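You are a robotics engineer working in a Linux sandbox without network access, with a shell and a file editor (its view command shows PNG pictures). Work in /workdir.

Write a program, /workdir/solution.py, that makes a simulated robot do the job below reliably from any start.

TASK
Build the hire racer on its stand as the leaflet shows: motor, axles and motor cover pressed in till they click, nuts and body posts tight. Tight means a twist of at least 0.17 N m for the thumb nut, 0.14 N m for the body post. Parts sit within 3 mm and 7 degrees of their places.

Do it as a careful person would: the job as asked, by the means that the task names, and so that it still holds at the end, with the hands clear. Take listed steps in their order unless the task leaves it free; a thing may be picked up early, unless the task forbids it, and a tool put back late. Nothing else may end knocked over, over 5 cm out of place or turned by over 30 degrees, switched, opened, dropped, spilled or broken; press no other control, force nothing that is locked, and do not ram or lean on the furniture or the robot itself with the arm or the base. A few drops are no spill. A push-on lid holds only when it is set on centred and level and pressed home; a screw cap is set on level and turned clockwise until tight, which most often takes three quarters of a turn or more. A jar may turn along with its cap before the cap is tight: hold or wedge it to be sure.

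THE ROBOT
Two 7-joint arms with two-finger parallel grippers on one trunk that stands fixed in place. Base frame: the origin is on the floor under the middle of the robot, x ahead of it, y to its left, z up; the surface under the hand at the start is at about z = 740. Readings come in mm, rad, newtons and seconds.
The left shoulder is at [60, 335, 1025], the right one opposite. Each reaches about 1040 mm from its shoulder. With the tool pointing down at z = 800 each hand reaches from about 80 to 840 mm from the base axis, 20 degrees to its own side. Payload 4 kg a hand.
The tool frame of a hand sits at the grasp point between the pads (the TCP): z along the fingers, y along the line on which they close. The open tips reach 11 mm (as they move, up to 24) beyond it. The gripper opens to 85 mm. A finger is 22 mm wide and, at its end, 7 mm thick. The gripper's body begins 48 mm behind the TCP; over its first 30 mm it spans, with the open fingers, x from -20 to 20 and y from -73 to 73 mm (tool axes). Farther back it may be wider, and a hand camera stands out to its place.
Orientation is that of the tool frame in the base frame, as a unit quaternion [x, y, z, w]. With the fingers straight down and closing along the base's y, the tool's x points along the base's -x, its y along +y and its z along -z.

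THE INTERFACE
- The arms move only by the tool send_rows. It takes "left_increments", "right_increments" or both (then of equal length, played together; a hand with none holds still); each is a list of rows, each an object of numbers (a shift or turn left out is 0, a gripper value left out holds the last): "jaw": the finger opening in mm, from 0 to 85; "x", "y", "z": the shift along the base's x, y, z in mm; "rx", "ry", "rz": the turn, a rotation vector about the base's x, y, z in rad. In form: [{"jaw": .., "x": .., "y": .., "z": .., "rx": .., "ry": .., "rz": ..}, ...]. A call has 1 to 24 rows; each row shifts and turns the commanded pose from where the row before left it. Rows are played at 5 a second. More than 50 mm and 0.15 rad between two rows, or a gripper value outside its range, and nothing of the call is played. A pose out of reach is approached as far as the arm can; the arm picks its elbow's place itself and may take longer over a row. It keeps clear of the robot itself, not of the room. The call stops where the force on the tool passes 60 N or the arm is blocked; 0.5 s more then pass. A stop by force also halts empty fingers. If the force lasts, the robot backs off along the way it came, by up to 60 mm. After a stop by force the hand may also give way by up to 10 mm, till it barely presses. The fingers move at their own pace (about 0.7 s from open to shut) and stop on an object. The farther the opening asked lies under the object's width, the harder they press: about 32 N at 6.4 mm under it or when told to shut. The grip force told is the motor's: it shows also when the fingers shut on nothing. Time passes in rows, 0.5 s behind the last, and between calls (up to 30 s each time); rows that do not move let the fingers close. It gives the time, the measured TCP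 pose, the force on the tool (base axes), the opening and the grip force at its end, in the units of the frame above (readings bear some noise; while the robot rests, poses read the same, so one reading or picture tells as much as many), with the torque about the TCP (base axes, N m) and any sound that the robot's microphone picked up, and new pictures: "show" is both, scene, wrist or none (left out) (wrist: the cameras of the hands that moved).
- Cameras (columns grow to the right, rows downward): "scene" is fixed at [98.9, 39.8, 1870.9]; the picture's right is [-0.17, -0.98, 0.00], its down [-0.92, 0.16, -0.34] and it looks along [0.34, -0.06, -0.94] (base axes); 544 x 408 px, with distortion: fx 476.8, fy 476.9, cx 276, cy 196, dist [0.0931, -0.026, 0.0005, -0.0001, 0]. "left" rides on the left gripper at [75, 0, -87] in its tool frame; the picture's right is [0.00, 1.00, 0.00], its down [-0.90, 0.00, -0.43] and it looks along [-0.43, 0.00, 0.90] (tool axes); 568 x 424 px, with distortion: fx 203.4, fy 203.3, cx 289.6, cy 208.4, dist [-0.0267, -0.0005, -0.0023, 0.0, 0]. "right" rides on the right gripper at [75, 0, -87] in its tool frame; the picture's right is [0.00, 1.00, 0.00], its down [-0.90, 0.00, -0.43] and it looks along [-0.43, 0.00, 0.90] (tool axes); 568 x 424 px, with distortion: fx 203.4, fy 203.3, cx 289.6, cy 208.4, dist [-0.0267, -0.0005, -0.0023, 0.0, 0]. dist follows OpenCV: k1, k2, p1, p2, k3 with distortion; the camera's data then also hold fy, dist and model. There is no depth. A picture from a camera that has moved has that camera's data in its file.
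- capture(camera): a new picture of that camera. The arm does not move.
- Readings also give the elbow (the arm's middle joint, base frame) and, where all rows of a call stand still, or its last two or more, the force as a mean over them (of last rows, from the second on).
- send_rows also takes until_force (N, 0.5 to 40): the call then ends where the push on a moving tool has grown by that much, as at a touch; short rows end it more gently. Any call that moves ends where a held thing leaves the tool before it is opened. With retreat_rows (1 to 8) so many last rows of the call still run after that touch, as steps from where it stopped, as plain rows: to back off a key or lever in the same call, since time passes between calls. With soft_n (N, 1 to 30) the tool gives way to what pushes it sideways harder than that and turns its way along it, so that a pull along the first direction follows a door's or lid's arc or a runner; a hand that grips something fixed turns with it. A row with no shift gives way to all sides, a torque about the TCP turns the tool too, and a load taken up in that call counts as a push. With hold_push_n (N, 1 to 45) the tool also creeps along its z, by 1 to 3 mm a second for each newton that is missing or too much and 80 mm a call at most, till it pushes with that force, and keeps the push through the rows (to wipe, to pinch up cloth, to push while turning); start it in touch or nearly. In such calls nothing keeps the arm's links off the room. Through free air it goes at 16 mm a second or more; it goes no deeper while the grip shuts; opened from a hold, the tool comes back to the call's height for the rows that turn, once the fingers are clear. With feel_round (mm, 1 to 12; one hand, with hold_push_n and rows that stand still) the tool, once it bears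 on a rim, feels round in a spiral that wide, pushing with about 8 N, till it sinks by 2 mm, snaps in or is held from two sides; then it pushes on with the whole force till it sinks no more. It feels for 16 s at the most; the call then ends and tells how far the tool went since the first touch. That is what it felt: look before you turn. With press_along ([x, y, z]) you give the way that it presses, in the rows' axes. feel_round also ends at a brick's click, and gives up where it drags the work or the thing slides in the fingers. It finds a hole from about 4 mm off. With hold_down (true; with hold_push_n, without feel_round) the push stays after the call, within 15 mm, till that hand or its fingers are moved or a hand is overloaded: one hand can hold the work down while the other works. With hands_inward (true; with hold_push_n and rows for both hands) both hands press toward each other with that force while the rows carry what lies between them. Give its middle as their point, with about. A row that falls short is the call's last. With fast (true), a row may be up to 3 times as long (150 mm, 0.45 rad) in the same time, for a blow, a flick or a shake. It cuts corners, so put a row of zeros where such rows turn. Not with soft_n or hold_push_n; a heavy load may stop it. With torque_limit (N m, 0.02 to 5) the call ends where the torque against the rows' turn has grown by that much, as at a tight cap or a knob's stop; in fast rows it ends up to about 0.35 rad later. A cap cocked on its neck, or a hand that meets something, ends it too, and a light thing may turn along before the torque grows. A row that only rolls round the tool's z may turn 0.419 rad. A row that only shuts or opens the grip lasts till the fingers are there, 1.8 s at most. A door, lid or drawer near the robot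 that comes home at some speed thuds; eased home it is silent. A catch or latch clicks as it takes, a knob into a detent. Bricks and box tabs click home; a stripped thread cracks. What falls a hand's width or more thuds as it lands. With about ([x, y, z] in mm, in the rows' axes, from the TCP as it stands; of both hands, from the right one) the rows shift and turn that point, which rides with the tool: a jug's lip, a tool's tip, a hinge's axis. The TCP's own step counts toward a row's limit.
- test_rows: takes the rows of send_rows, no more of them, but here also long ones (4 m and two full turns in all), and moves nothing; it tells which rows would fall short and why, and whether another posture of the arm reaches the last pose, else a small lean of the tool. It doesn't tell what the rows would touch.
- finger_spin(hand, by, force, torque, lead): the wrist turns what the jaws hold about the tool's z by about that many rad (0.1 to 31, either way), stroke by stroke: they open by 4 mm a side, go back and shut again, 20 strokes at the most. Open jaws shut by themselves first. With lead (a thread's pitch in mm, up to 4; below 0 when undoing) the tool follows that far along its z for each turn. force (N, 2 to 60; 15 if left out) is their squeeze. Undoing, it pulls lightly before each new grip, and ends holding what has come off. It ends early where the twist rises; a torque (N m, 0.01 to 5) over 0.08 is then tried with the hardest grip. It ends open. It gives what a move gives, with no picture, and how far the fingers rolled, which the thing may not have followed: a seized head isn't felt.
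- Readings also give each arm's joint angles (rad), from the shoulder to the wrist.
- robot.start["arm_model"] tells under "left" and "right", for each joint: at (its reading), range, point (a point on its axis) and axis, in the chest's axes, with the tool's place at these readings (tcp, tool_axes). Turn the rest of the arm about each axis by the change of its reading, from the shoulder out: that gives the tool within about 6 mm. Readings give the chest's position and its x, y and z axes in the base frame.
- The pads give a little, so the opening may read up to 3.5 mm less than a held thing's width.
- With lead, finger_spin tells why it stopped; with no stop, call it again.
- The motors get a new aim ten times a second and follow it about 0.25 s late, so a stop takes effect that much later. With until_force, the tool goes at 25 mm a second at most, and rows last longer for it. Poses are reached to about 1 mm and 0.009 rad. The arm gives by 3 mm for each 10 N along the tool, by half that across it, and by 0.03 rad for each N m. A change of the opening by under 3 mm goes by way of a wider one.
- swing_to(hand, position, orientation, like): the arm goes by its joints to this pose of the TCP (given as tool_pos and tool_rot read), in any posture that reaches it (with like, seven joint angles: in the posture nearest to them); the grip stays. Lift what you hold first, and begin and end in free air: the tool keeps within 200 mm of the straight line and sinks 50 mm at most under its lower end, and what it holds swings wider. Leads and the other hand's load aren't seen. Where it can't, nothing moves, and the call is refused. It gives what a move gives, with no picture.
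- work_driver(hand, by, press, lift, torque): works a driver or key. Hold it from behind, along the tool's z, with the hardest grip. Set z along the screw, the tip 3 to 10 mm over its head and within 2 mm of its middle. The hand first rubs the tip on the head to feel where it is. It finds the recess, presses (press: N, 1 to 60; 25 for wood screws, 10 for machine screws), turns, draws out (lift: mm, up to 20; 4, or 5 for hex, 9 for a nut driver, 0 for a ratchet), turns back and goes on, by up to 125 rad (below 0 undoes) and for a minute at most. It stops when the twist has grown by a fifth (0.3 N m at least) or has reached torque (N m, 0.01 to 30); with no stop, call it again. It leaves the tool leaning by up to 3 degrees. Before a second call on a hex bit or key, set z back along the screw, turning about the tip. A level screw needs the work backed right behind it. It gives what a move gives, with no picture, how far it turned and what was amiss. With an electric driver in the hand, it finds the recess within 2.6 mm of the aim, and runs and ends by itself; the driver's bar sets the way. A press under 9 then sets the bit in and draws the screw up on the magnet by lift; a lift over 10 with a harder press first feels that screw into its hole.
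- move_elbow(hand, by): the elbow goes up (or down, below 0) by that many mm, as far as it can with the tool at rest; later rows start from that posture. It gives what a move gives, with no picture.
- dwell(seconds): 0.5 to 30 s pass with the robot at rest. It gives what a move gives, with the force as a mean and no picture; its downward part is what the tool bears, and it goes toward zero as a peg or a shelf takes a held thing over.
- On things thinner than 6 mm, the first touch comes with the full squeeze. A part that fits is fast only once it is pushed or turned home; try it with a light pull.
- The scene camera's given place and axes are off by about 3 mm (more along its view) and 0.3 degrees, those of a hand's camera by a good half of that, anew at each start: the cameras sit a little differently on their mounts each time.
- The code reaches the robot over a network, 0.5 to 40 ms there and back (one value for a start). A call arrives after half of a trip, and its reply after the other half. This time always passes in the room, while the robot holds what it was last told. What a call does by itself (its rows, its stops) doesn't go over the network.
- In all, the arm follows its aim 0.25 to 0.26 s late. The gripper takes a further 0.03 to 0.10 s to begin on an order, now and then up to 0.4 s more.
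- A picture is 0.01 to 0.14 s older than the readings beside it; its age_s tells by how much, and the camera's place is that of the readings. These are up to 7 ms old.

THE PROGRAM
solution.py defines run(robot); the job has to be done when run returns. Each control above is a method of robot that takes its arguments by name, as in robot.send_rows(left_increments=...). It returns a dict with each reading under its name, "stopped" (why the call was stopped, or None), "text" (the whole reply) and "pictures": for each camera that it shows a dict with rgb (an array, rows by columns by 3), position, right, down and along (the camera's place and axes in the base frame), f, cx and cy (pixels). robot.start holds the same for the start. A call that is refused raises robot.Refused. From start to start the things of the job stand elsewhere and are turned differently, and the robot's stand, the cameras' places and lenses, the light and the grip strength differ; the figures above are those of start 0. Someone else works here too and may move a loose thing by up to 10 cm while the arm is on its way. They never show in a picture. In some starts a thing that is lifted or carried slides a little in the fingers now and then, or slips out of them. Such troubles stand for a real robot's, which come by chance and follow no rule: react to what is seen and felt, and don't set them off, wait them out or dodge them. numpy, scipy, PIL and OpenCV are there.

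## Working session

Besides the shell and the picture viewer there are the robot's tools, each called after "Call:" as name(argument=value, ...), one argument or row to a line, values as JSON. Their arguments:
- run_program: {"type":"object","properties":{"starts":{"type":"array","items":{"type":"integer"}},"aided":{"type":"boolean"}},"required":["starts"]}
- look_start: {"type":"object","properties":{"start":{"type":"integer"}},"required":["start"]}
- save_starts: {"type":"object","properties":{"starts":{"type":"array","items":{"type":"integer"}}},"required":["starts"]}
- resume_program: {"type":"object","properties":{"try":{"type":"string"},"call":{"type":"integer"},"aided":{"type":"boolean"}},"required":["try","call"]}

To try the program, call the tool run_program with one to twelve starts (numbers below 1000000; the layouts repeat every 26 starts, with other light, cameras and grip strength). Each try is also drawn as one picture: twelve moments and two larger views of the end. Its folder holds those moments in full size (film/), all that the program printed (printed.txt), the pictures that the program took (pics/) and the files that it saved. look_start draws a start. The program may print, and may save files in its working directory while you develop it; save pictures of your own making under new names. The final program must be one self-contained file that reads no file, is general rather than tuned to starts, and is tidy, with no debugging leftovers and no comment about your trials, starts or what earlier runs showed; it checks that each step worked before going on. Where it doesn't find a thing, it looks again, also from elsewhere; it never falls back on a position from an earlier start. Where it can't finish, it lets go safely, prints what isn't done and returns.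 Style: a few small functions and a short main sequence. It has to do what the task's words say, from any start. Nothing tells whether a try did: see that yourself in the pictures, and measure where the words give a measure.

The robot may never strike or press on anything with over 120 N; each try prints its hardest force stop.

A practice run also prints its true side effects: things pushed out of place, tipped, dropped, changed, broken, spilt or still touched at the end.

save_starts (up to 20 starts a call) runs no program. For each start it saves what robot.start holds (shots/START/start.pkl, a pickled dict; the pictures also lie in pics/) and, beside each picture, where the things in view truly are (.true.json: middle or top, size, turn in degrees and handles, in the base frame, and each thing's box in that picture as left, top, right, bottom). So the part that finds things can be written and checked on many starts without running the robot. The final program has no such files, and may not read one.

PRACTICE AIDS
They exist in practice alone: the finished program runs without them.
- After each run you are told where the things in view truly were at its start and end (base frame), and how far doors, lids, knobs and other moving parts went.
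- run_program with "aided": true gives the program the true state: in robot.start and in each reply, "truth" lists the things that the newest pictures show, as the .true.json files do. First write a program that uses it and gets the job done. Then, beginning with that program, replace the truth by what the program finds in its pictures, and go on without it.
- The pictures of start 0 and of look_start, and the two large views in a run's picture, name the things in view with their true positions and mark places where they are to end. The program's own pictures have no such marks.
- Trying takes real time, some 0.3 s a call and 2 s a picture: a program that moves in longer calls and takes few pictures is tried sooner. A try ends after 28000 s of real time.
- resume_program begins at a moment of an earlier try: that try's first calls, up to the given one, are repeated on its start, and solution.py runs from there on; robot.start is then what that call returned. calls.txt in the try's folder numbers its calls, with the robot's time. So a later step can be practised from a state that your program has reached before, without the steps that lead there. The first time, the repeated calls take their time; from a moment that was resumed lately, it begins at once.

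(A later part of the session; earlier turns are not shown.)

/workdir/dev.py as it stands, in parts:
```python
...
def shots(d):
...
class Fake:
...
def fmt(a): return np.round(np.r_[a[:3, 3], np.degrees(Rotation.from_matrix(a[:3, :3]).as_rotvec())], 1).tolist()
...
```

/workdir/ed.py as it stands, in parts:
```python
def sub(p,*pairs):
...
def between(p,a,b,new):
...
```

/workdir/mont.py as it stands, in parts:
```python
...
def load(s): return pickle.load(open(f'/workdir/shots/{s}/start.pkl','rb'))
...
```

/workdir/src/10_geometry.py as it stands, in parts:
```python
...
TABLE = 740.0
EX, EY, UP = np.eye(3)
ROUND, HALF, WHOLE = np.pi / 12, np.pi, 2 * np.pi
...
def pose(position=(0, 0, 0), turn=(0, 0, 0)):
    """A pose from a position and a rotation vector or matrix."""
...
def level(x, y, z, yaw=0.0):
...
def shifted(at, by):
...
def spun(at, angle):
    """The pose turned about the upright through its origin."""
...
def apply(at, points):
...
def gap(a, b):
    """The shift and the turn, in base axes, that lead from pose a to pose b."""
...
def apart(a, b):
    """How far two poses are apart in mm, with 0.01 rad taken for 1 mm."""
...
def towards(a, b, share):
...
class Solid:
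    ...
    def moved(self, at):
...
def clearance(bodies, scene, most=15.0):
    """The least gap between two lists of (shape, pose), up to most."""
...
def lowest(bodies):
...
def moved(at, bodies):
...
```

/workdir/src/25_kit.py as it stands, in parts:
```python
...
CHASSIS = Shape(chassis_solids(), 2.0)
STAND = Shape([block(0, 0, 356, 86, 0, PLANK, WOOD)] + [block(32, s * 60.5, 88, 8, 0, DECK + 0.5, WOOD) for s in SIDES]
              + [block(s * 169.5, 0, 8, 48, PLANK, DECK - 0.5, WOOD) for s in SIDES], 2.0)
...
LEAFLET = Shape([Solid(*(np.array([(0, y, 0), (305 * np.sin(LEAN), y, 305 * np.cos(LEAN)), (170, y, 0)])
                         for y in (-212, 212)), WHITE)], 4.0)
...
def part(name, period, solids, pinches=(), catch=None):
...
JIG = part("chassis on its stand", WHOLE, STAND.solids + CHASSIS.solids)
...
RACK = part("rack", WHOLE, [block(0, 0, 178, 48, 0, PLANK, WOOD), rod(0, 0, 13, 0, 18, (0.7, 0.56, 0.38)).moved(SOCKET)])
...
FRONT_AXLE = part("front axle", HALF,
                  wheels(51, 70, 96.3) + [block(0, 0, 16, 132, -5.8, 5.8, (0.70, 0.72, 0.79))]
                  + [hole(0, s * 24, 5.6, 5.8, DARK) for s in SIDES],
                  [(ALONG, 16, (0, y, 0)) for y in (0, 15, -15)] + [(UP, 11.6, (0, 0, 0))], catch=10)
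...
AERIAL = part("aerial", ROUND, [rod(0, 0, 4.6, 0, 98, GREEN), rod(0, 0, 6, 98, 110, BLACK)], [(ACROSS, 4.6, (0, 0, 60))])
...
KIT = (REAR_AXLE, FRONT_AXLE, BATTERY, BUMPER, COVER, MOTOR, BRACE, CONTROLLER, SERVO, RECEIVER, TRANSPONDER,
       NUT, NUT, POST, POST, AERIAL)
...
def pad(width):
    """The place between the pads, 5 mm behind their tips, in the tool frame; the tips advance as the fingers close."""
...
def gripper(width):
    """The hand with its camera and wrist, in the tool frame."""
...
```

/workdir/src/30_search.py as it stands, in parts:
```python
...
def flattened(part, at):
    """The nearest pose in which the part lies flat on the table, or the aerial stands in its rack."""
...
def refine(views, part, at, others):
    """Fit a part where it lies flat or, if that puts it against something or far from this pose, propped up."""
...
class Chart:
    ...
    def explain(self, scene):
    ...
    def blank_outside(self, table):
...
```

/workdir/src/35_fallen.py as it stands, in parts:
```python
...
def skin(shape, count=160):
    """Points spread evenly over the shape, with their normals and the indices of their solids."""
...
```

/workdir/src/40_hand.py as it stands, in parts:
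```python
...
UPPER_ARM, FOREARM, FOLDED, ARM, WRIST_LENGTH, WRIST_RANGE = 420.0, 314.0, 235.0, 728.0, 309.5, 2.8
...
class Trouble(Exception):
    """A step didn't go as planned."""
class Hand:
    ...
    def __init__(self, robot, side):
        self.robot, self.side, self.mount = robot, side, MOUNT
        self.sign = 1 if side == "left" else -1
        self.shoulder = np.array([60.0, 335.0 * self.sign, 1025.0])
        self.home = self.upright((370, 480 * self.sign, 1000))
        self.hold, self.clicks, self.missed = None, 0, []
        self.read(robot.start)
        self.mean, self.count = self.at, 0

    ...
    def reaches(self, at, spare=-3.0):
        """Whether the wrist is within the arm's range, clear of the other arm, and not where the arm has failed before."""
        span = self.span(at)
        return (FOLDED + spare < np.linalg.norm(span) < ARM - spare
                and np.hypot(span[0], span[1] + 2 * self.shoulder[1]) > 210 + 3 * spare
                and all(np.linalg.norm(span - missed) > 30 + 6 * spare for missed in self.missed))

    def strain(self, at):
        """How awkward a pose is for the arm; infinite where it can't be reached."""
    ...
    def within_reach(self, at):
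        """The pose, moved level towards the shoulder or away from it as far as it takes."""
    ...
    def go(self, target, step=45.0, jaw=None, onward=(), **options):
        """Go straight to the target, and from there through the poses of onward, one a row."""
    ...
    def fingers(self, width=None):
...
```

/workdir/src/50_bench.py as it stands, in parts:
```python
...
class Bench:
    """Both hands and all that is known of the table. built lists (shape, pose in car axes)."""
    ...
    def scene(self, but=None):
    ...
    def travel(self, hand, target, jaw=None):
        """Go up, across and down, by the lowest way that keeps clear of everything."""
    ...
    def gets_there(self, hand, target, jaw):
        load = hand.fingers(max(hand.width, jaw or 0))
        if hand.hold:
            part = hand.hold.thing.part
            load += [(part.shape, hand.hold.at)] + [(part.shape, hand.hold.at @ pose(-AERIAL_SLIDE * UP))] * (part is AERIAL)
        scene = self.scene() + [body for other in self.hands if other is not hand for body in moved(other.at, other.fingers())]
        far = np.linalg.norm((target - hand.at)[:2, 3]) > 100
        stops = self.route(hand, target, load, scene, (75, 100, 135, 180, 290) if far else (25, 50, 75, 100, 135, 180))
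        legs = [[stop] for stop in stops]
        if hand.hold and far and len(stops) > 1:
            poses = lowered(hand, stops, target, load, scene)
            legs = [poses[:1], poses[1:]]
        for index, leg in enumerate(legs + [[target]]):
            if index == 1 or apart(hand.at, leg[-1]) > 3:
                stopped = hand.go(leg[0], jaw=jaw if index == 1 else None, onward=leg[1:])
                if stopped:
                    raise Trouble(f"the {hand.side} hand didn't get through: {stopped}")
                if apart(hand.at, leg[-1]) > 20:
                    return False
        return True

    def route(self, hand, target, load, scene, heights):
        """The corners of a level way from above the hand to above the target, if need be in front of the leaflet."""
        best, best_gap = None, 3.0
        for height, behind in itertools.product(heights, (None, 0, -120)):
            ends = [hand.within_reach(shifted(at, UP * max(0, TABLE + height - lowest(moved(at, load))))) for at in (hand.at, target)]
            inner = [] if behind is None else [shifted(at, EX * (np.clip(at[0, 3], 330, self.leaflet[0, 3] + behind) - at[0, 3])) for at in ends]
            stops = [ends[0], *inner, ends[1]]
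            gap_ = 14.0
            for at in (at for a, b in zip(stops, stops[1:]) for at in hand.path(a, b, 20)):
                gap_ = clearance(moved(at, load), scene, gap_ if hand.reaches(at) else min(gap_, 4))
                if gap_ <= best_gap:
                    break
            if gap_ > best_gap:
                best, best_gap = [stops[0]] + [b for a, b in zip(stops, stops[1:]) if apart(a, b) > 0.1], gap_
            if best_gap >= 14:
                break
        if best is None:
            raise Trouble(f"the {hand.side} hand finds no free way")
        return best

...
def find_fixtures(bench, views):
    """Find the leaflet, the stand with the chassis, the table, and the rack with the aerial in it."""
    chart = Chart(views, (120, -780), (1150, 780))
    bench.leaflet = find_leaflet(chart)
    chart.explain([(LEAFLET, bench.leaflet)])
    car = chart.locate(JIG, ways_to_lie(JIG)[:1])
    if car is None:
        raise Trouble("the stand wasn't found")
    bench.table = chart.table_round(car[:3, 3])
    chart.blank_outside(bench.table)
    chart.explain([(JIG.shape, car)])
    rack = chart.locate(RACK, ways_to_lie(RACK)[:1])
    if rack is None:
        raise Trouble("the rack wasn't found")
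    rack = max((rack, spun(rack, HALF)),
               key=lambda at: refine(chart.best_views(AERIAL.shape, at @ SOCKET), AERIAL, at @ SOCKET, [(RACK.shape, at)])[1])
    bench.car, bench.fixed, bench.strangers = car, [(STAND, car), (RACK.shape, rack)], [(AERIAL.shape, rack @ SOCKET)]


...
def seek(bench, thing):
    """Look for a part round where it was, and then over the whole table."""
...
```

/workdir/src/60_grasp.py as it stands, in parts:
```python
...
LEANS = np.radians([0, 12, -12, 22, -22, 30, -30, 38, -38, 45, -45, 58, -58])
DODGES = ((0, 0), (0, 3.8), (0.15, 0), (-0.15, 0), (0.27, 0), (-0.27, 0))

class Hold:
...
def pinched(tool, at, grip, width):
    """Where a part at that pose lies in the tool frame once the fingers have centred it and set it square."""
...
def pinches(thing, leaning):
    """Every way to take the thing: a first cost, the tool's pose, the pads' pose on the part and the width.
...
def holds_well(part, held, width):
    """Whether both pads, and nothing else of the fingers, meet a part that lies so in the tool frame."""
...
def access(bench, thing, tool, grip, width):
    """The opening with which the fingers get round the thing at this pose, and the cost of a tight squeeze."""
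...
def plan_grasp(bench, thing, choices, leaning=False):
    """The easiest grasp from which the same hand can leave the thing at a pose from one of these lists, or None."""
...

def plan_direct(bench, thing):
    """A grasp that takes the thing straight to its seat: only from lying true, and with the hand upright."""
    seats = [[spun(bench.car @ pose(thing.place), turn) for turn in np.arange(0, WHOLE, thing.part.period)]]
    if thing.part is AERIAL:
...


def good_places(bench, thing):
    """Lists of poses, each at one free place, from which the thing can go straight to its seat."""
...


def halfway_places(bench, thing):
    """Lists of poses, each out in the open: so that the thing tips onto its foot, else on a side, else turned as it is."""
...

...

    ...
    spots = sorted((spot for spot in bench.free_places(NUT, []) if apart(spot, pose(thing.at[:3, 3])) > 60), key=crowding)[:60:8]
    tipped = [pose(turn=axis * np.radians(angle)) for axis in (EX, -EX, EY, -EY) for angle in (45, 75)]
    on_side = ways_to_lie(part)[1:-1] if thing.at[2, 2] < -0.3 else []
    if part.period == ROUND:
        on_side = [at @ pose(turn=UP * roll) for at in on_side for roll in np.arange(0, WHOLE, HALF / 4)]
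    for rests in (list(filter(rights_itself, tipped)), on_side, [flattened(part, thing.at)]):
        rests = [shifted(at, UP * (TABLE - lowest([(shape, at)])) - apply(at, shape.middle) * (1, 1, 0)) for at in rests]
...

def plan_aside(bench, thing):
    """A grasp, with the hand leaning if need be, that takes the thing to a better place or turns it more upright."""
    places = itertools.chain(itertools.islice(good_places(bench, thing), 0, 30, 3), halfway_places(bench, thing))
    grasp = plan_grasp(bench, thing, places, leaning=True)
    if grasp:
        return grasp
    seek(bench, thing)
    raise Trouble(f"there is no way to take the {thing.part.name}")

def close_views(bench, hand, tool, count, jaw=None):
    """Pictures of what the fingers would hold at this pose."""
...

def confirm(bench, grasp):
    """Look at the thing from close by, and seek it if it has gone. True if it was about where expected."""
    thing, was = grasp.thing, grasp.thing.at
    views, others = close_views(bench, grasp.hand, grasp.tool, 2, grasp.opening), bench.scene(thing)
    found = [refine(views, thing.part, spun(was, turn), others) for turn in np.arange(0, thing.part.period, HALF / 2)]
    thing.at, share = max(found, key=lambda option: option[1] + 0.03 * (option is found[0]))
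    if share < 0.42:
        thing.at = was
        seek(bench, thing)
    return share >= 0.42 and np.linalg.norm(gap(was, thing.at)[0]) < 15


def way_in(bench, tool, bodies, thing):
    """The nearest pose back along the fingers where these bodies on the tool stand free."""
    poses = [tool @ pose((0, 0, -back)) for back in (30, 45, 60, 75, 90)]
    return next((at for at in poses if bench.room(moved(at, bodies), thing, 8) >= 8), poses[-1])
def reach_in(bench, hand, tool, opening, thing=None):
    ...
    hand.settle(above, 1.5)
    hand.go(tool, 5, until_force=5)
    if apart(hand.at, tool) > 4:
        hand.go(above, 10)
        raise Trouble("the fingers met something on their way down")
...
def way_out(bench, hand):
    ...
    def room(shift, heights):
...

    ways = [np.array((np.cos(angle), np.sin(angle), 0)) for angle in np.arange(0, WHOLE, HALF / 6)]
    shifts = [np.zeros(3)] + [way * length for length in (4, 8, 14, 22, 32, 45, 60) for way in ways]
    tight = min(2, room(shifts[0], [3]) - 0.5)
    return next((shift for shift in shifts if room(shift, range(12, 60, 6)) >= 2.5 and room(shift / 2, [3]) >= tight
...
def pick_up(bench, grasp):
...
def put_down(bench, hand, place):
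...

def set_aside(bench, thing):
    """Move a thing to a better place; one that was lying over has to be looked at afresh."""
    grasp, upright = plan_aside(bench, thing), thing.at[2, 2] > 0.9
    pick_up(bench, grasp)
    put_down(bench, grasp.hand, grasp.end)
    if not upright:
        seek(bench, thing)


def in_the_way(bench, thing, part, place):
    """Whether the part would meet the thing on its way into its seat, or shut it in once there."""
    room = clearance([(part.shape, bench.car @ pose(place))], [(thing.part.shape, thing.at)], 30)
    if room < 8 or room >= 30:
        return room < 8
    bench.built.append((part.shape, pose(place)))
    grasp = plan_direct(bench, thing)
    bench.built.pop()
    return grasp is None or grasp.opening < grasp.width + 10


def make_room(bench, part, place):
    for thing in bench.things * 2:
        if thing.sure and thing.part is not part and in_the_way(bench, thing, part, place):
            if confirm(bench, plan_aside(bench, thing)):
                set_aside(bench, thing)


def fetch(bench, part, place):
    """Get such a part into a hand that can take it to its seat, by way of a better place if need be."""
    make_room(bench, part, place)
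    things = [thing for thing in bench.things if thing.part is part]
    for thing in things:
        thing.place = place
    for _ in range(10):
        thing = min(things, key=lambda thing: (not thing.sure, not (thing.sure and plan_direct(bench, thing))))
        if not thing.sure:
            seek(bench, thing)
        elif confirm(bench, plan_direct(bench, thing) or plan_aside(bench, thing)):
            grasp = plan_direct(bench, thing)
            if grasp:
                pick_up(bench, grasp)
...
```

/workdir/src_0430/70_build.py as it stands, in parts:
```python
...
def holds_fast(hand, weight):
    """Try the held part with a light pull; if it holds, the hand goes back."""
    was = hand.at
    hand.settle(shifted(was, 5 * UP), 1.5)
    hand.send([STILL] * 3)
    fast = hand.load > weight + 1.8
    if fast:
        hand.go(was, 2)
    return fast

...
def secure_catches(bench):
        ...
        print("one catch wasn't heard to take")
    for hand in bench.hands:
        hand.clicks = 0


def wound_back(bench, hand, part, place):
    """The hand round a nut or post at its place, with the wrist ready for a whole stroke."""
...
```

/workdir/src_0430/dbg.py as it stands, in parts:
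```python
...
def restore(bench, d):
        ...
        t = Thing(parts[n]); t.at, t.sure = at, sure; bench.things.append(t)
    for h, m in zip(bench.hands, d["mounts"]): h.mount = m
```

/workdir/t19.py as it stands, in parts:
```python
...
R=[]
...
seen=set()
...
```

```bash
cd /workdir; cat > t20.py <<'E'
from pl import *
import collections
def tilt(at): return round(np.degrees(np.arccos(np.clip(at[2,2],-1,1))))
def who(b,bodies,but=None,most=1):
    out=['table'] if lowest(bodies)-TABLE+2<most else []
    for sh,at in b.scene(but):
        if clearance(bodies,[(sh,at)],most)<most: out.append(next((p.name for p in KIT+(RACK,) if p.shape is sh),'stand' if sh is STAND else 'leaflet' if sh is LEAFLET else 'chassis' if sh is CHASSIS else 'stranger'))
    return ','.join(out)
def why(b,thing):
    cnt=collections.Counter(); ok=[]; at=thing.at
    for cost,tool,grip,width in pinches(thing,True):
        held=pinched(tool,at,grip,width); rel=round(np.degrees(np.arccos(-held[2,2]))/10)*10
        if not holds_well(thing.part,held,width): cnt['hold']+=1
        elif not any(np.isfinite(h.strain(tool)) for h in b.hands): cnt['reach']+=1
        elif np.isinf(access(b,thing,tool,grip,width)[1]): cnt['acc:'+who(b,moved(tool,[(gripper(round(width+4.4)),np.eye(4))]),thing)]+=1
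        else: ok.append((round(width),180-tilt(tool),rel))
    print(thing.part.name,fmt(at),'car',fmt(b.car),dict(cnt.most_common(7)),'\n   OK(w,lean,rel):',sorted(set(ok),key=lambda o:o[2])[:14],flush=True)
def case(run,k,name,at):
    D=pickle.load(open(f'runs/{run}/shots.pkl','rb'))['states']
    b=Bench(Fake(0)); restore(b,D[k])
    for h in b.hands: h.at=h.home; h.roll=0
    t=next(t for t in b.things if t.part.name==name); t.at,t.sure=at,True
    return b,t
if __name__=='__main__':
    for k,name,at in ((2,'motor',level(387.2,-184.3,757.9,np.radians(82))),(3,'rear axle',level(462.9,-136.1,767.7,np.radians(77.4)))):
        b,t=case('025_start201',k,name,at); why(b,t)
        print([(x.part.name,fmt(x.at)) for x in b.things if x.sure and np.linalg.norm(x.at[:2,3]-at[:2,3])<130])
E
OMP_NUM_THREADS=1 python3 t20.py; ls runs/025_start201/pics | sed -n 60,100p | tr '\n' ' '; cat show.py
```

```text
motor [387.2 -184.3 757.9 0.0 0.0 82.0] car [469.8 50.2 740.0 0.0 0.0 89.8] {'acc:body post': 256, 'reach': 89, 'acc:body post,aerial': 28, 'acc:chassis,body post': 16, 'acc:front axle,body post': 16, 'acc:chassis,body post,aerial': 6, 'acc:rack,body post,aerial': 6} 
   OK(w,lean,rel): []
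[('front axle', '[305.8 -86.1 765.6 0.0 0.0 173.3]'), ('motor', '[387.2 -184.3 757.9 0.0 0.0 82.0]'), ('thumb nut', '[491.5 -211.1 740.0 0.0 0.0 0.0]'), ('body post', '[394.1 -166.1 740.0 0.0 0.0 0.0]')]
rear axle [462.9 -136.1 767.7 0.0 0.0 77.4] car [469.8 50.2 740.0 0.0 0.0 89.8] {'acc:stand,chassis': 70, 'hold': 34, 'acc:stand': 18, 'acc:stand,aerial': 6, 'acc:stand,chassis,front axle': 4, 'acc:stand,chassis,body post': 4, 'acc:stand,chassis,aerial': 3} 
   OK(w,lean,rel): []
[('rear axle', '[462.9 -136.1 767.7 0.0 0.0 77.4]'), ('thumb nut', '[491.5 -211.1 740.0 0.0 0.0 0.0]'), ('body post', '[394.1 -166.1 740.0 0.0 0.0 0.0]'), ('aerial', '[556.4 -193.9 748.0 -1.2 1.4 -90.1]')]
113_left.png 117_left.json 117_left.png 120_left.json 120_left.png 125_left.json 125_left.png 136_left.json 136_left.png 139_left.json 139_left.png 143_left.json 143_left.png 148_left.json 148_left.png 151_left.json 151_left.png 154_left.json 154_left.png 158_left.json 158_left.png 162_left.json 162_left.png 165_left.json 165_left.png 170_left.json 170_left.png 173_left.json 173_left.png 176_left.json 176_left.png 181_left.json 181_left.png 184_left.json 184_left.png 187_left.json 187_left.png 190_left.json 190_left.png 196_left.json 196_left.png # show.py run call... : pictures with held part / chassis overlay
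from dev import *
D=shots('runs/'+sys.argv[1]); ims=[]; over=os.environ.get('O','1')=='1'; box=eval(os.environ.get('B','(84,20,484,330)')); z=float(os.environ.get('Z',1.6))
for c in map(int,sys.argv[2:]):
    s=min(D['shots'],key=lambda s:abs(s['call']-c)); v=mk(s)
    scene=([(SHAPES[s['held'][0]],v.tool@s['held'][1])] if s['held'] else [])+[(CHASSIS,s['car'])]
    im=overlay(v,scene,z,box) if over else bright(cv2.resize(v.rgb[box[1]:box[3],box[0]:box[2]].clip(0,255).astype(np.uint8),None,fx=z,fy=z,interpolation=cv2.INTER_CUBIC))
    im=np.ascontiguousarray(im); cv2.putText(im,str(s['call']),(5,20),0,.7,(255,255,0),2); ims.append(im)
n=int(os.environ.get('C',3)); ims+=[ims[0]*0]*(-len(ims)%n) if len(ims)>n else []
cv2.imwrite('v/a.png',np.vstack([np.hstack(ims[i:i+n]) for i in range(0,len(ims),n)])[...,::-1])
```

```bash
cd /workdir; ls runs/025_start202/ | head -20; sed -n 120,126p runs/025_start202/calls.txt | cut -c1-300; cat runs/025_start202/pics/121_left.json 2>/dev/null | head -c 600; ls runs/025_start202/pics | grep -A1 "^12"; python3 - <<'E'
import numpy as np
from scipy.spatial.transform import Rotation as R
import pickle
D=pickle.load(open('/workdir/runs/025_start202/shots.pkl','rb'))
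s=min(D['shots'],key=lambda s:abs(s['call']-121)); print(s['call'],s['held'][1])
end=np.eye(4); end[:3,:3]=R.from_rotvec(np.radians([-69.3,69.3,69.3])).as_matrix(); end[:3,3]=[350,467.9,780]
t=end@np.linalg.inv(s['held'][1]); print(t, t[:3,3]-309.5*t[:3,2])
E
```

```text
calls.txt
film
film.png
log.txt
pics
printed.txt
shots.pkl
solution.py
120 226.2 s send_rows
121 226.2 s capture
122 227.9 s send_rows
123 228.8 s send_rows
124 233.4 s send_rows
125 235.2 s send_rows
126 240.1 s send_rows
122_left.json
122_left.png
130_left.jsonTraceback (most recent call last):
  File "<stdin>", line 5, in <module>
TypeError: 'NoneType' object is not subscriptable
```

View /workdir/start0/pics/000_scene.png

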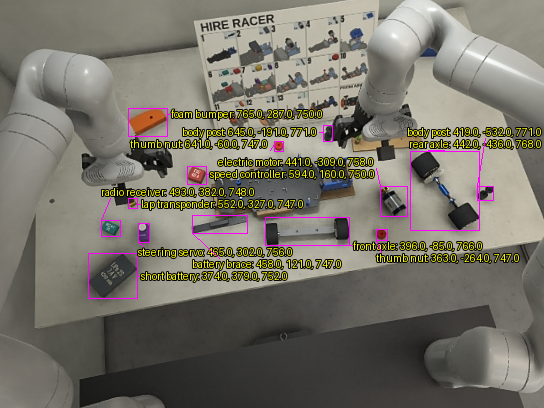

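```bash
cd /workdir; cat >> t19.py <<'E'
print('y'); R.sort(key=lambda r:-r[1]); seen=set()
for r in R[:60]:
    k=(r[5],r[6]//25)
    if k in seen: continue
    seen.add(k); print(np.round(r[:5]),r[5:])
E
OMP_NUM_THREADS=1 python3 t19.py | sed -n '/^y/,$p' | head -16; python3 - <<'E'
import pickle,glob,numpy as np
for d in sorted(glob.glob('/workdir/runs/02[1-5]_*/shots.pkl')):
    S=pickle.load(open(d,'rb'))['states']
    if S: s=S[min(S)]; print(d[14:26],np.round(s['table'][[0,2],:2]).tolist(), np.round(s['car'][:2,3]), np.round(s['leaflet'][:2,3]))
E
```

```text
y
[402. 294. 124. 513.   0.] ('023_start146', 406)
[408. 286. 134. 516.   0.] ('021_start118', 179)
[306. 257. 124. 418.   0.] ('021_start121', 61)
[303. 255. 126. 416.   0.] ('018_start69', 63)
[425. 234. 126. 502.   0.] ('016_start2', 850)
[364. 227. 123. 446.   0.] ('016_start2', 847)
[539. 218.  57. 584.   0.] ('024_start155', 472)
[608. 215.  68. 649.  22.] ('024_start142', 333)
[609. 210.  68. 647.  22.] ('020_start64', 60)
[563. 208.  61. 604.   0.] ('023_start154', 328)
[564. 207.  60. 604.   0.] ('018_start76', 625)
[580. 201. 121. 626.   0.] ('024_start142', 407)
[452. 199. 195. 531.   0.] ('020_start73', 81)
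[451. 199.  53. 496.   0.] ('020_start73', 67)
[319. 196. 104. 388.  13.] ('025_start200', 216)
021_start117 [[243.0, -609.0], [933.0, 606.0]] [470.  -0.] [652.  10.]
021_start118 [[393.0, -714.0], [1086.0, 501.0]] [ 620. -100.] [ 830. -177.]
021_start120 [[192.0, -708.0], [882.0, 504.0]] [ 420. -100.] [644. -18.]
021_start121 [[243.0, -504.0], [936.0, 708.0]] [470. 100.] [699. 113.]
023_start126 [[195.0, -657.0], [885.0, 555.0]] [420. -50.] [631.  58.]
023_start145 [[294.0, -561.0], [984.0, 657.0]] [520.  50.] [751.  42.]
023_start146 [[195.0, -705.0], [885.0, 504.0]] [ 420. -100.] [644. -14.]
023_start154 [[342.0, -555.0], [1038.0, 654.0]] [570.  50.] [795.  33.]
024_start134 [[345.0, -552.0], [1035.0, 657.0]] [570.  50.] [757.  22.]
024_start137 [[342.0, -660.0], [1035.0, 558.0]] [570. -50.] [ 787. -102.]
024_start142 [[393.0, -651.0], [1068.0, 552.0]] [620. -50.] [772. -30.]
024_start155 [[294.0, -561.0], [984.0, 654.0]] [520.  50.] [719. 110.]
025_start200 [[294.0, -654.0], [984.0, 555.0]] [520. -50.] [713.  24.]
025_start201 [[246.0, -555.0], [933.0, 657.0]] [470.  50.] [655.   7.]
025_start202 [[294.0, -558.0], [984.0, 654.0]] [520.  50.] [712. 100.]
025_start203 [[294.0, -606.0], [984.0, 603.0]] [520.   0.] [736.  -4.]
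```

View /workdir/runs/025_start202/film.png

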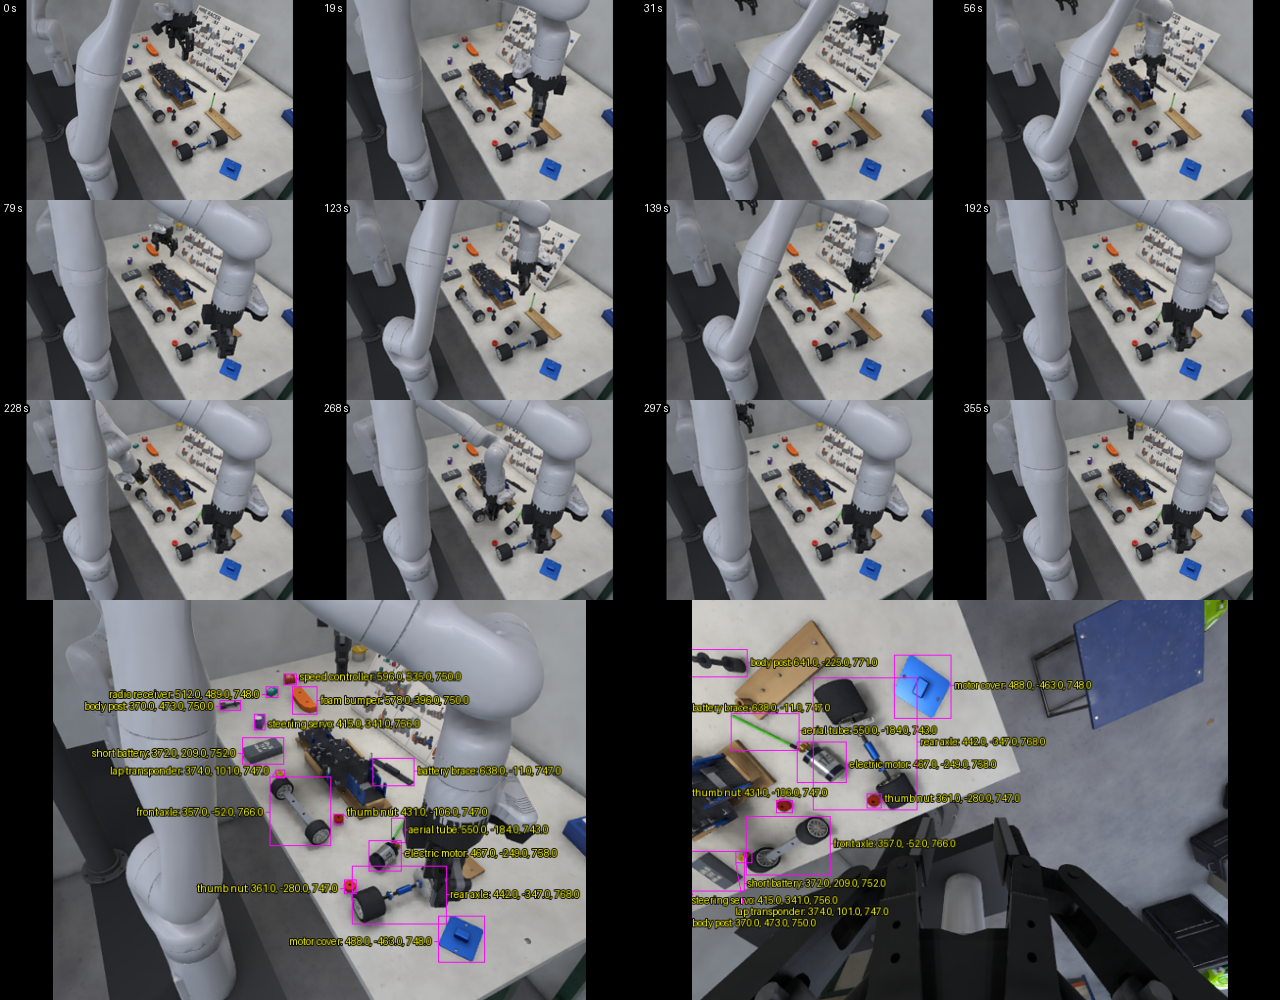

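```bash
cd /workdir; sed -n 256,281p runs/025_start202/log.txt | cut -c1-200; sed -n 130,145p runs/025_start202/log.txt | cut -c1-200; python3 show.py 025_start202 190 193 2>&1 | tail -1; cat ed.py
```

```text
    . 181 t=318 l 12r [-8.6 19.5 -0.2 1.6]   -> [374.0 486.3 800.2 -110.1 0.2] F=[0.3 -0.7 0.0] M=[-0.02 0.01 0.01] w=84.7 g=0.0 q7=0.25 stops so far: 1
    . 182 t=319 l 2r [0 0 0.0 0]   -> [374.2 486.5 800.3 -110.4 0.2] F=[1.2 -0.1 -0.1] M=[0.03 0.02 0.0] w=84.7 g=0.1 q7=0.25 stops so far: 1
    look 36 call 183
    . 184 t=322 l 12r [-18.3 -6.7 -0.4 1.5]   -> [355.8 479.0 799.4 -23.8 0.0] F=[-0.7 0.9 0.1] M=[-0.01 -0.02 0.0] w=84.7 g=0.0 q7=-1.05 stops so far: 1
    . 185 t=323 l 2r [0 0 0.0 0]   -> [355.9 479.1 799.9 -24.0 0.2] F=[1.2 -0.7 -0.1] M=[0.02 -0.03 0.01] w=84.7 g=0.0 q7=-1.05 stops so far: 1
    look 37 call 186
  seek (14.7s): body post [338.9 477.0 749.8 5.3 89.9 -5.3] err=[-0.4 0.4 -0.2] yaw 0.0 truetilt 91
  plan_aside (0.5s): left tool [362.4 474.3 768.6 173.3 30.0] wrist 0.5 w 19.4 open 35.4 end [375.0 375.0 740.0 0.0 0.0 -89.9]
    . 187 t=338 l 22r [-15.1 -22.3 55.5 -2.84] [35.4]  -> [341.8 456.7 856.0 173.1 30.0] F=[0.7 -0.9 0.2] M=[-0.02 0.01 -0.01] w=35.5 g=0.1 q7=0.77 stops so far: 1
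    . 188 t=339 l 2r [0 0 0.0 0]   -> [341.7 456.8 855.8 173.4 30.0] F=[0.5 0.0 -0.8] M=[0.0 -0.02 0.02] w=35.5 g=0.2 q7=0.77 stops so far: 1
    look 38 call 189
    . 190 t=340 l 2r [49.1 34.4 -21.8 0.0]   -> [390.2 488.9 834.1 173.4 30.2] F=[0.2 0.1 -0.3] M=[0.01 0.05 0.03] w=35.5 g=0.0 q7=0.79 stops so far: 1
    . 191 t=341 l 2r [0 0 0.0 0]   -> [389.7 488.7 834.4 173.4 30.0] F=[0.0 -0.1 -0.2] M=[0.01 -0.01 0.0] w=35.5 g=0.1 q7=0.79 stops so far: 1
    look 39 call 192
  fit (0.0s): body post share 0.89 moved [0.0 0.0 0.3 0.1 -0.0 0.0]
  confirm (0.1s): True body post [339.1 477.0 749.8 5.4 89.9 -5.4] err=[-0.1 0.3 -0.2] yaw 0.0 truetilt 91
  plan_aside (0.5s): left tool [362.6 474.2 768.6 173.2 30.0] wrist 0.6 w 19.4 open 35.4 end [375.0 375.0 740.0 0.0 0.0 -89.9]
  GRASP left tool [362.6 474.2 768.6 173.2 30.0] wrist 0.6 w 19.4 open 35.4 end [375.0 375.0 740.0 0.0 0.0 -89.9]
    . 193 t=343 l 1r [-12.7 -16.5 -39.5 -0.0] [35.4]  -> [373.9 472.4 796.8 173.0 29.7] F=[-0.5 0.3 -0.5] M=[-0.02 0.01 -0.01] w=35.5 g=0.1 q7=0.79 stops so far: 1
    . 194 t=344 l 1r [3.6 0.0 -2.2 0.01]   -> [379.4 472.8 793.1 173.2 30.0] F=[0.3 -0.5 0.0] M=[-0.03 0.0 0.0] w=35.5 g=0.1 q7=0.79 stops so far: 1
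    . 195 t=345 l 6r [-15.8 1.6 -25.2 -0.0]  {'until_force': 5} -> [364.6 476.7 765.9 173.4 30.0] F=[-0.6 -0.4 -0.2] M=[0.0 0.03 0.01] w=35.5 g=0.1 q7=0.81 stops so far: 1
    . 196 t=347 l 4r [12.9 -4.3 28.7 -0.0]   -> [377.5 472.3 795.1 173.4 30.0] F=[-0.2 0.2 -1.0] M=[0.02 0.01 0.0] w=35.5 g=0.1 q7=0.78 stops so far: 1
TROUBLE t=347 call 196: the fingers met something on their way down
GAVE UP body post the fingers met something on their way down
    . 197 t=348 l 1r [0 0 0 0] [51.5]  -> [377.5 472.4 795.2 173.4 30.0] F=[0.1 0.6 -0.2] M=[-0.03 -0.01 0.0] w=51.6 g=0.0 q7=0.78 stops so far: 1
    . 198 t=349 l 4r [24.8 -2.9 43.7 0.0]   -> [402.5 468.9 839.8 173.4 30.0] F=[-0.7 0.2 0.2] M=[0.01 0.02 0.04] w=51.6 g=0.1 q7=0.75 stops so far: 1
  fit (0.0s): thumb nut share 0.99 moved [-0.4 -0.0 0.0 0.0 0.0 0.0]
  confirm (0.1s): True thumb nut [431.2 -107.1 740.0 0.0 0.0 0.0] err=[0.2 -0.1 0.0] yaw 0.0 truetilt 0
  GRASP left tool [419.4 -107.1 767.8 0.0 38.0] wrist 2.3 w 24 open 28.4 end [350.0 468.0 751.9 -69.3 69.3 69.3]
    . 93 t=192 r 10r [-66.3 -393.8 159.9 0.35]   -> [372.0 -478.0 1004.2 154.9 0.3] F=[-0.2 -0.1 0.1] M=[0.0 -0.03 0.0] w=40.1 g=0.1 q7=0.19 
    . 94 t=193 r 1r [-2.0 -2.0 -4.2 0.0]   -> [370.5 -480.2 998.6 154.9 0.4] F=[-0.4 0.2 -0.9] M=[-0.03 -0.01 0.02] w=40.1 g=0.1 q7=0.22 
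    . 95 t=199 l 24r [20.3 -522.1 -150.9 -3.17] [28.4]  -> [388.0 -42.6 850.3 23.0 33.5] F=[-0.1 0.1 0.4] M=[-0.01 -0.01 -0.04] w=28.4 g=0.2 q7=0.97 
    . 96 t=201 l 3r [2.5 -65.3 -18.9 -0.4]   -> [390.3 -110.3 830.4 0.1 37.8] F=[-0.5 -1.1 0.3] M=[-0.02 -0.01 0.03] w=28.4 g=0.1 q7=0.98 
    . 97 t=201 l 1r [1.4 3.2 -27.2 -0.0]   -> [391.9 -106.1 804.3 0.2 37.9] F=[0.1 0.2 -0.1] M=[-0.04 -0.02 -0.01] w=28.4 g=0.1 q7=0.90 
    . 98 t=204 l 10r [27.6 -0.5 -36.0 -0.0]  {'until_force': 5} -> [419.9 -105.4 766.9 0.2 37.8] F=[1.5 0.1 0.3] M=[0.02 0.0 -0.01] w=28.4 g=0.1 q7=0.84 
    . 99 t=205 l 1r [-0.2 -0.6 0.3 -0.0]   -> [419.6 -105.6 767.3 0.2 37.8] F=[1.2 -0.4 0.8] M=[0.0 -0.01 -0.03] w=28.4 g=0.1 q7=0.84 
    . 100 t=206 l 1r [0 0 0 0] [0.0]  -> [419.0 -106.6 767.5 0.2 37.9] F=[0.9 -0.3 0.3] M=[0.04 -0.02 0.02] w=23.0 g=38.2 q7=0.84 
    . 101 t=207 l 2r [0 0 0.0 0]   -> [419.0 -106.6 767.5 0.2 37.9] F=[0.9 -0.7 0.6] M=[-0.02 0.01 0.0] w=23.0 g=38.9 q7=0.84 
    look 22 call 102
    . 103 t=209 l 6r [-0.5 -0.0 29.9 0.0]  {'until_force': 10} -> [421.9 -106.1 797.6 0.2 37.8] F=[-0.5 1.1 0.4] M=[-0.05 0.01 0.01] w=0.0 g=28.6 q7=0.94 stopped in row 6 (left hand): the held thing l
TROUBLE t=209 call 103: the thumb nut slipped from the fingers
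GAVE UP thumb nut the thumb nut slipped from the fingers
def sub(p,*pairs):
    p='/workdir/src/'+p if '/' not in p else p
    s=open(p).read()
    for a,b in zip(pairs[::2],pairs[1::2]):
        assert a in s,(p,a)
        s=s.replace(a,b)
    open(p,'w').write(s)
def between(p,a,b,new):
    p='/workdir/src/'+p if '/' not in p else p
    s=open(p).read(); i=s.index(a); j=s.index(b,i) if b else len(s)
    open(p,'w').write(s[:i]+new+s[j:])
```

```bash
cd /workdir; cp -r src src_0600; cat > e1.py <<'E'
from ed import *
sub('40_hand.py',
'''        self.hold, self.clicks, self.missed = None, 0, []
''','''        self.hold, self.clicks, self.missed, self.table_side = None, 0, [], 500.0
''',
'''        """Whether the wrist is within the arm's range, clear of the other arm, and not where the arm has failed before."""
        span = self.span(at)
        return (FOLDED + spare < np.linalg.norm(span) < ARM - spare
''','''        """Whether the wrist is in range, over the table, clear of the other arm, and not where the arm has failed before."""
        span = self.span(at)
        return (FOLDED + spare < np.linalg.norm(span) < ARM - spare
                and span[0] > 125 + 2 * spare and self.sign * (span + self.shoulder)[1] < self.table_side + 15 - spare
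''')
sub('50_bench.py',
'''                stopped = hand.go(leg[0], jaw=jaw if index == 1 else None, onward=leg[1:])
                if stopped:
''','''                was = hand.at
                stopped = hand.go(leg[0], jaw=jaw if index == 1 else None, onward=leg[1:])
                if "blocked" in (stopped or ""):
                    hand.missed.append(hand.span(hand.at))
                    hand.go(towards(hand.at, was, 40 / max(40, apart(hand.at, was))), 15)
                if stopped:
''',
'''        best, best_gap = None, 3.0
''','''        def inner(at, behind):
            near = 330 + WRIST_LENGTH * np.hypot(*at[:2, 2])
            return shifted(at, EX * (np.clip(at[0, 3], near, self.leaflet[0, 3] + behind) - at[0, 3]))

        best, best_gap = None, 3.0
''',
'''            inner = [] if behind is None else [shifted(at, EX * (np.clip(at[0, 3], 330, self.leaflet[0, 3] + behind) - at[0, 3])) for at in ends]
            stops = [ends[0], *inner, ends[1]]
''','''            stops = [ends[0], *(inner(at, behind) for at in ends if behind is not None), ends[1]]
''',
'''    chart.blank_outside(bench.table)
    chart.explain([(JIG.shape, car)])
''','''    for hand in bench.hands:
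        hand.table_side = max(hand.table_side, *(hand.sign * bench.table.corners[:, 1]))
    chart.blank_outside(bench.table)
    chart.explain([(JIG.shape, car)])
''')
sub('60_grasp.py',
'''    tipped = [pose(turn=axis * np.radians(angle)) for axis in (EX, -EX, EY, -EY) for angle in (45, 75)]
''','''    tipped = list(filter(rights_itself, (pose(turn=axis * np.radians(angle)) for axis in (EX, -EX, EY, -EY) for angle in (45, 75))))
    if part is FRONT_AXLE:
        tipped = [pose(turn=EY * roll) for roll in (0.5, -0.5) if thing.at[2, 2] < 0.8]
''',
'''    for rests in (list(filter(rights_itself, tipped)), on_side, [flattened(part, thing.at)]):''','''    for rests in (tipped, on_side, [flattened(part, thing.at)]):''',
'''    hand.go(tool, 5, until_force=5)
    if apart(hand.at, tool) > 4:
''','''    stopped = hand.go(tool, 5, until_force=5)
    if apart(hand.at, tool) > (4 if stopped else 10):
''')
between('60_grasp.py','def plan_aside','def close_views','''def plan_aside(bench, thing):
    """A grasp, with the hand leaning if need be, that takes the thing to a better place or turns it more upright; or None."""
    places = itertools.chain(itertools.islice(good_places(bench, thing), 0, 30, 3), halfway_places(bench, thing))
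    return plan_grasp(bench, thing, places, leaning=True)


''')
between('60_grasp.py','def confirm','def way_in','''def confirm(bench, grasp):
    """Look at the thing from close by, and seek it if it doesn't show there. True if it is about where expected."""
    thing, was = grasp.thing, grasp.thing.at
    views, others = close_views(bench, grasp.hand, grasp.tool, 2, grasp.opening), bench.scene(thing)
    turns = np.arange(0, thing.part.period, HALF / 2) if lies_true(thing) else [0]
    found = [refine(views, thing.part, spun(was, turn), others) for turn in turns]
    at, share = max(found, key=lambda option: option[1] + 0.03 * (option is found[0]))
    if share >= 0.42 and np.linalg.norm(gap(was, at)[0]) < 15:
        thing.at = at
        return True
    seek(bench, thing)
    return np.linalg.norm(gap(was, thing.at)[0]) < 15


''')
between('60_grasp.py','def plan_direct','def good_places','''def lies_true(thing):
    return thing.at[2, 2] > 0.9 and apart(flattened(thing.part, thing.at), thing.at) < 1


def plan_direct(bench, thing):
    """A grasp that takes the thing straight to its seat: only from lying true, and with the hand upright; or None."""
    seats = [[spun(bench.car @ pose(thing.place), turn) for turn in np.arange(0, WHOLE, thing.part.period)]]
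    if thing.part is AERIAL:
        return plan_grasp(bench, thing, seats) or plan_grasp(bench, thing, seats, leaning=True)
    return plan_grasp(bench, thing, seats) if lies_true(thing) else None


''')
between('60_grasp.py','def set_aside','def in_the_way','''def set_aside(bench, thing):
    """Move a thing to a better place; one that was lying over has to be looked at afresh."""
    grasp, upright = plan_aside(bench, thing), thing.at[2, 2] > 0.9
    if grasp:
        pick_up(bench, grasp)
        put_down(bench, grasp.hand, grasp.end)
        if not upright:
            seek(bench, thing)
    return grasp


def drag_out(bench, thing):
    """Draw a thing towards the open with the shut fingers pressed lightly on top of it."""
    shape, scene = thing.part.shape, bench.scene(thing)
    way = max(50 * COMPASS, key=lambda way: sum(clearance([(shape, shifted(thing.at, way * share))], scene, 40 * share) / share
                                                for share in (0.1, 0.3, 0.6, 1)))
    points, normals, _ = skin(shape)
    tops = sorted(apply(thing.at, points[normals @ thing.at[2, :3] > 0.85]),
                  key=lambda top: np.hypot(*(top - apply(thing.at, shape.middle))[:2]) / 4 - top[2])
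    for top, hand, wrist in itertools.product(tops, bench.hands, (0, 0.8, -0.8, 1.6)):
        tool = hand.upright(top + UP * (pad(0)[2, 3] + 5), wrist)
        if all(hand.strain(at) < 5 and bench.room(moved(at, hand.fingers(0)), thing) > 2 for at in (tool, shifted(tool, way / 2))):
            bench.travel(hand, shifted(tool, 20 * UP), jaw=0)
            hand.go(shifted(tool, -4 * UP), 2, until_force=2)
            hand.go(hand.within_reach(shifted(hand.at, way)), 5, hold_push_n=3)
            hand.go(hand.within_reach(shifted(hand.at, 40 * UP)), 10)
            return seek(bench, thing)
    raise Trouble(f"there is no way to take the {thing.part.name}")


def work_free(bench, thing):
    """For a thing that the fingers can't get round: look again, and then move a loose neighbour aside or drag it out."""
    def neighbours():
        return [other for other in bench.things if other.sure and other is not thing
                and clearance([(thing.part.shape, thing.at)], [(other.part.shape, other.at)], 35) < 35]

    for other in neighbours() + [thing]:
        seek(bench, other)
    if not plan_aside(bench, thing) and not any(set_aside(bench, other) for other in neighbours()):
        drag_out(bench, thing)


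def ready_to_take(bench, thing, grasp):
    """True once the thing is seen to lie where this grasp expects it; without a grasp, it is worked free first."""
    return confirm(bench, grasp) if grasp else work_free(bench, thing)


''')
sub('60_grasp.py',
'''            if confirm(bench, plan_aside(bench, thing)):
''','''            if ready_to_take(bench, thing, plan_aside(bench, thing)):
''',
'''        elif confirm(bench, plan_direct(bench, thing) or plan_aside(bench, thing)):''',
'''        elif ready_to_take(bench, thing, plan_direct(bench, thing) or plan_aside(bench, thing)):''',
'''    ways = [np.array((np.cos(angle), np.sin(angle), 0)) for angle in np.arange(0, WHOLE, HALF / 6)]
    shifts = [np.zeros(3)] + [way * length for length in (4, 8, 14, 22, 32, 45, 60) for way in ways]
''','''    shifts = [np.zeros(3)] + [way * length for length in (4, 8, 14, 22, 32, 45, 60) for way in COMPASS]
''',
'''DODGES = ((0, 0),''','''COMPASS = np.array([(np.cos(angle), np.sin(angle), 0) for angle in np.arange(0, WHOLE, HALF / 6)])
DODGES = ((0, 0),''')
sub('dbg.py','''    for h, m in zip(bench.hands, d["mounts"]): h.mount = m''','''    for h, m in zip(bench.hands, d["mounts"]): h.mount = m; h.table_side = max(500, *(h.sign * bench.table.corners[:, 1]))''')
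E
python3 e1.py; cat t3.py t4.py; cat t16.py | head -30; cat t18.py
```

```text
# offline planner test with true poses
from pl import *
import dev
def conf(b,g): return True
def aside(b,t):
    g=plan_aside(b,t); OUT.append(f"aside({t.part.name} {g.hand.side[0]} lean {np.degrees(np.arccos(min(1,-g.tool[2,2]))):.0f} open+{g.opening-g.width:.0f} {t.at[:2,3].round()}->{g.end[:2,3].round()})"); t.at=g.end; b.hand=g.hand
def pick(b,g):
    b.hand=g.hand; held=pinched(g.tool,g.thing.at,g.grip,g.width); o,r=opening_at(b,g.end@inverse(held),g.width,g.thing); b.t=g.thing
    if (r<1.1 and g.thing.part not in(BUMPER,REAR_AXLE)) or r<-.5 or g.opening<g.width+10: OUT.append(f"{g.thing.part.name} {g.hand.side[0]} w{g.width} open+{g.opening-g.width:.0f} endroom {r:.1f}")
dev.confirm,dev.set_aside,dev.pick_up=conf,aside,pick
for s in map(int,sys.argv[1:]):
    b=mkbench(s); OUT=[]; t0=time.time()
    for action,part,place,*more in STEPS:
        if action in (tighten,): continue
        try: fetch(b,part,place)
        except Trouble as e: OUT.append('NOWAY '+str(e)); b.t=next(t for t in b.things if t.part is part)
        record(b,b.t,pose(place))
    print(s,round(time.time()-t0),'; '.join(OUT),flush=True)
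# check states[0] of survey runs against truth, and run the planner offline from them
from pl import *
import dev
def conf(b,g): return True
def aside(b,t):
    g=plan_aside(b,t); OUT.append(f"aside({t.part.name} {g.hand.side[0]} lean {np.degrees(np.arccos(min(1,-g.tool[2,2]))):.0f} open+{g.opening-g.width:.0f} {t.at[:2,3].round()}->{g.end[:2,3].round()})"); t.at=g.end; b.hand=g.hand
def pick(b,g):
    b.hand=g.hand; held=pinched(g.tool,g.thing.at,g.grip,g.width); o,r=opening_at(b,g.end@inverse(held),g.width,g.thing); b.t=g.thing
    if (r<1.1 and g.thing.part not in(BUMPER,REAR_AXLE)) or r<-.5 or g.opening<g.width+10: OUT.append(f"{g.thing.part.name} {g.hand.side[0]} w{g.width} open+{g.opening-g.width:.0f} endroom {r:.1f}")
def nseek(b,t): raise Trouble('seek '+t.part.name)
dev.confirm,dev.set_aside,dev.pick_up,dev.seek=conf,aside,pick,nseek
for run in sys.argv[1:]:
    s=int(run.split('start')[1])%26
    d=pickle.load(open(f'v/state{s}.pkl','rb')) if run.startswith('start') else pickle.load(open(f'runs/{run}/shots.pkl','rb'))['states'][0]
    b=Bench(Fake(s)); restore(b,d); G['truth']=things(s); OUT=[]; t0=time.time()
    for h in b.hands: h.at=h.home; h.roll=0
    for t in b.things:
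        if not t.sure: OUT.append('MISSING '+t.part.name); continue
        T=[x for x in G['truth'] if x['name']==TRUE[t.part.name][0]]
        c=apply(t.at,t.part.shape.middle); x=min(T,key=lambda x:np.linalg.norm(c-x['centre']))
        tilt=np.degrees(np.arccos(t.at[2,2])); yaw=np.degrees(wrap(yaw_of(t.at)-np.radians(x['yaw']+TRUE[t.part.name][1]),t.part.period)) if t.part.period>1 else 0
        if np.linalg.norm(c-x['centre'])>3.5 or tilt>3 or abs(yaw)>4 or (x['tilt']>3 and t.part not in (MOTOR,REAR_AXLE,FRONT_AXLE)): OUT.append(f"[{t.part.name} {err(t.part,t.at)} mytilt {tilt:.0f}]")
    for action,part,place,*more in STEPS:
        if action in (tighten,): continue
        try: fetch(b,part,place)
        except Trouble as e: OUT.append('NOWAY '+str(e)); b.t=next(t for t in b.things if t.part is part)
        record(b,b.t,pose(place))
    print(s,round(time.time()-t0),'; '.join(OUT),flush=True)
# planner on the drop cases
from drops import *
C=pickle.load(open('v/drops.pkl','rb'))
import dev
def nseek(b,t): pass
dev.seek=nseek
def tilt(at): return round(np.degrees(np.arccos(np.clip(at[2,2],-1,1))))
for k in map(int,sys.argv[1:]):
    b,thing,V,t=setup(C[k],False); at=pickle.load(open(f'v/found{k}.pkl','rb'))
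    if at is None: continue
    for h in b.hands: h.at=h.home; h.roll=0
    thing.at,thing.sure=righted(thing.part,at),True; out=[]; t0=time.time()
    for i in range(5):
        g=plan_direct(b,thing)
        if g: out.append(f'direct lean {180-tilt(g.tool)}/{180-tilt(g.end@inverse(pinched(g.tool,thing.at,g.grip,g.width)))}'); break
        try: g=plan_aside(b,thing)
        except Trouble: out.append('NOWAY'); break
        held=pinched(g.tool,thing.at,g.grip,g.width)
        out.append(f"{g.hand.side[0]} w{g.width:.0f}+{g.opening-g.width:.0f} lean {180-tilt(g.tool)}/{180-tilt(g.end@inverse(held))} tilt {tilt(thing.at)}->{tilt(g.end)}")
        thing.at=g.end if not 20<tilt(g.end)<80 else flattened(thing.part,level(*g.end[:3,3],yaw_of(g.end)))
    if len(out)>1 or 'lean 0/0' not in out[0]: print(k,thing.part.name,round(time.time()-t0),'; '.join(out),flush=True)
# carries with a kinematic fake robot
from pl import *
import dev
class Kin:
    Refused=KeyError
    def __init__(s,b): s.b=b; s.trace=[]
    def send_rows(s,**k):
        side='left' if 'left_increments' in k else 'right'; h=next(h for h in s.b.hands if h.side==side); rows=k[side+'_increments']; at=h.at; w=h.width
        assert 1<=len(rows)<=24
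        for r in rows:
            d=np.array([r.get(a,0) for a in 'xyz']); t=np.array([r.get('r'+a,0) for a in 'xyz']); w=r.get('jaw',w)
            assert np.linalg.norm(d)<=50 and np.linalg.norm(t)<=.15,(d,t)
            at=pose(at[:3,3]+d,pose(turn=t)[:3,:3]@at[:3,:3]); s.trace.append(at)
        return {side+'_tool_pos':at[:3,3],side+'_tool_rot':Rotation.from_matrix(at[:3,:3]).as_quat(),side+'_gripper_width':w,side+'_joint angles':[0]*6+[h.wrist(at)],side+'_contact_force':[0,0,0],'stopped':None}
for s in map(int,sys.argv[1:]):
    b=mkbench(s); K=Kin(b); t0=time.time(); out=[]
    for h in b.hands: h.robot=K
    for action,part,place,*more in STEPS:
        if action is tighten: continue
        thing=next(t for t in b.things if t.part is part); thing.place=place; g=plan_direct(b,thing)
        if g:
            h=g.hand; b.hand=h
            for o in b.hands: o.at=o.mean=o.home
            h.at=h.mean=shifted(g.tool,30*UP); h.roll=h.wrist(h.at); h.width=g.width; held=pinched(g.tool,thing.at,g.grip,g.width); h.hold=Hold(thing,g.width,held,None); thing.sure=False; K.trace=[h.at]
            b.travel(h,shifted(g.end,UP*40)@inverse(held))
            T=K.trace; load=h.fingers()+[(part.shape,held)]; fine=[towards(a,c,u) for a,c in zip(T,T[1:]) for u in (0,.5)]
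            gaps=[clearance(moved(a,load),b.scene(),20) for a in fine[2:-2]]; H=[lowest(moved(a,load))-TABLE for a in T]
            out.append(f"{part.name[:7]} n{len(T)} gap{min(gaps,default=0):.0f} h{np.median(H):.0f}/{max(H):.0f}"); h.hold=None
        record(b,thing,pose(place))
    print(s,round(time.time()-t0),'; '.join(out),flush=True)
```

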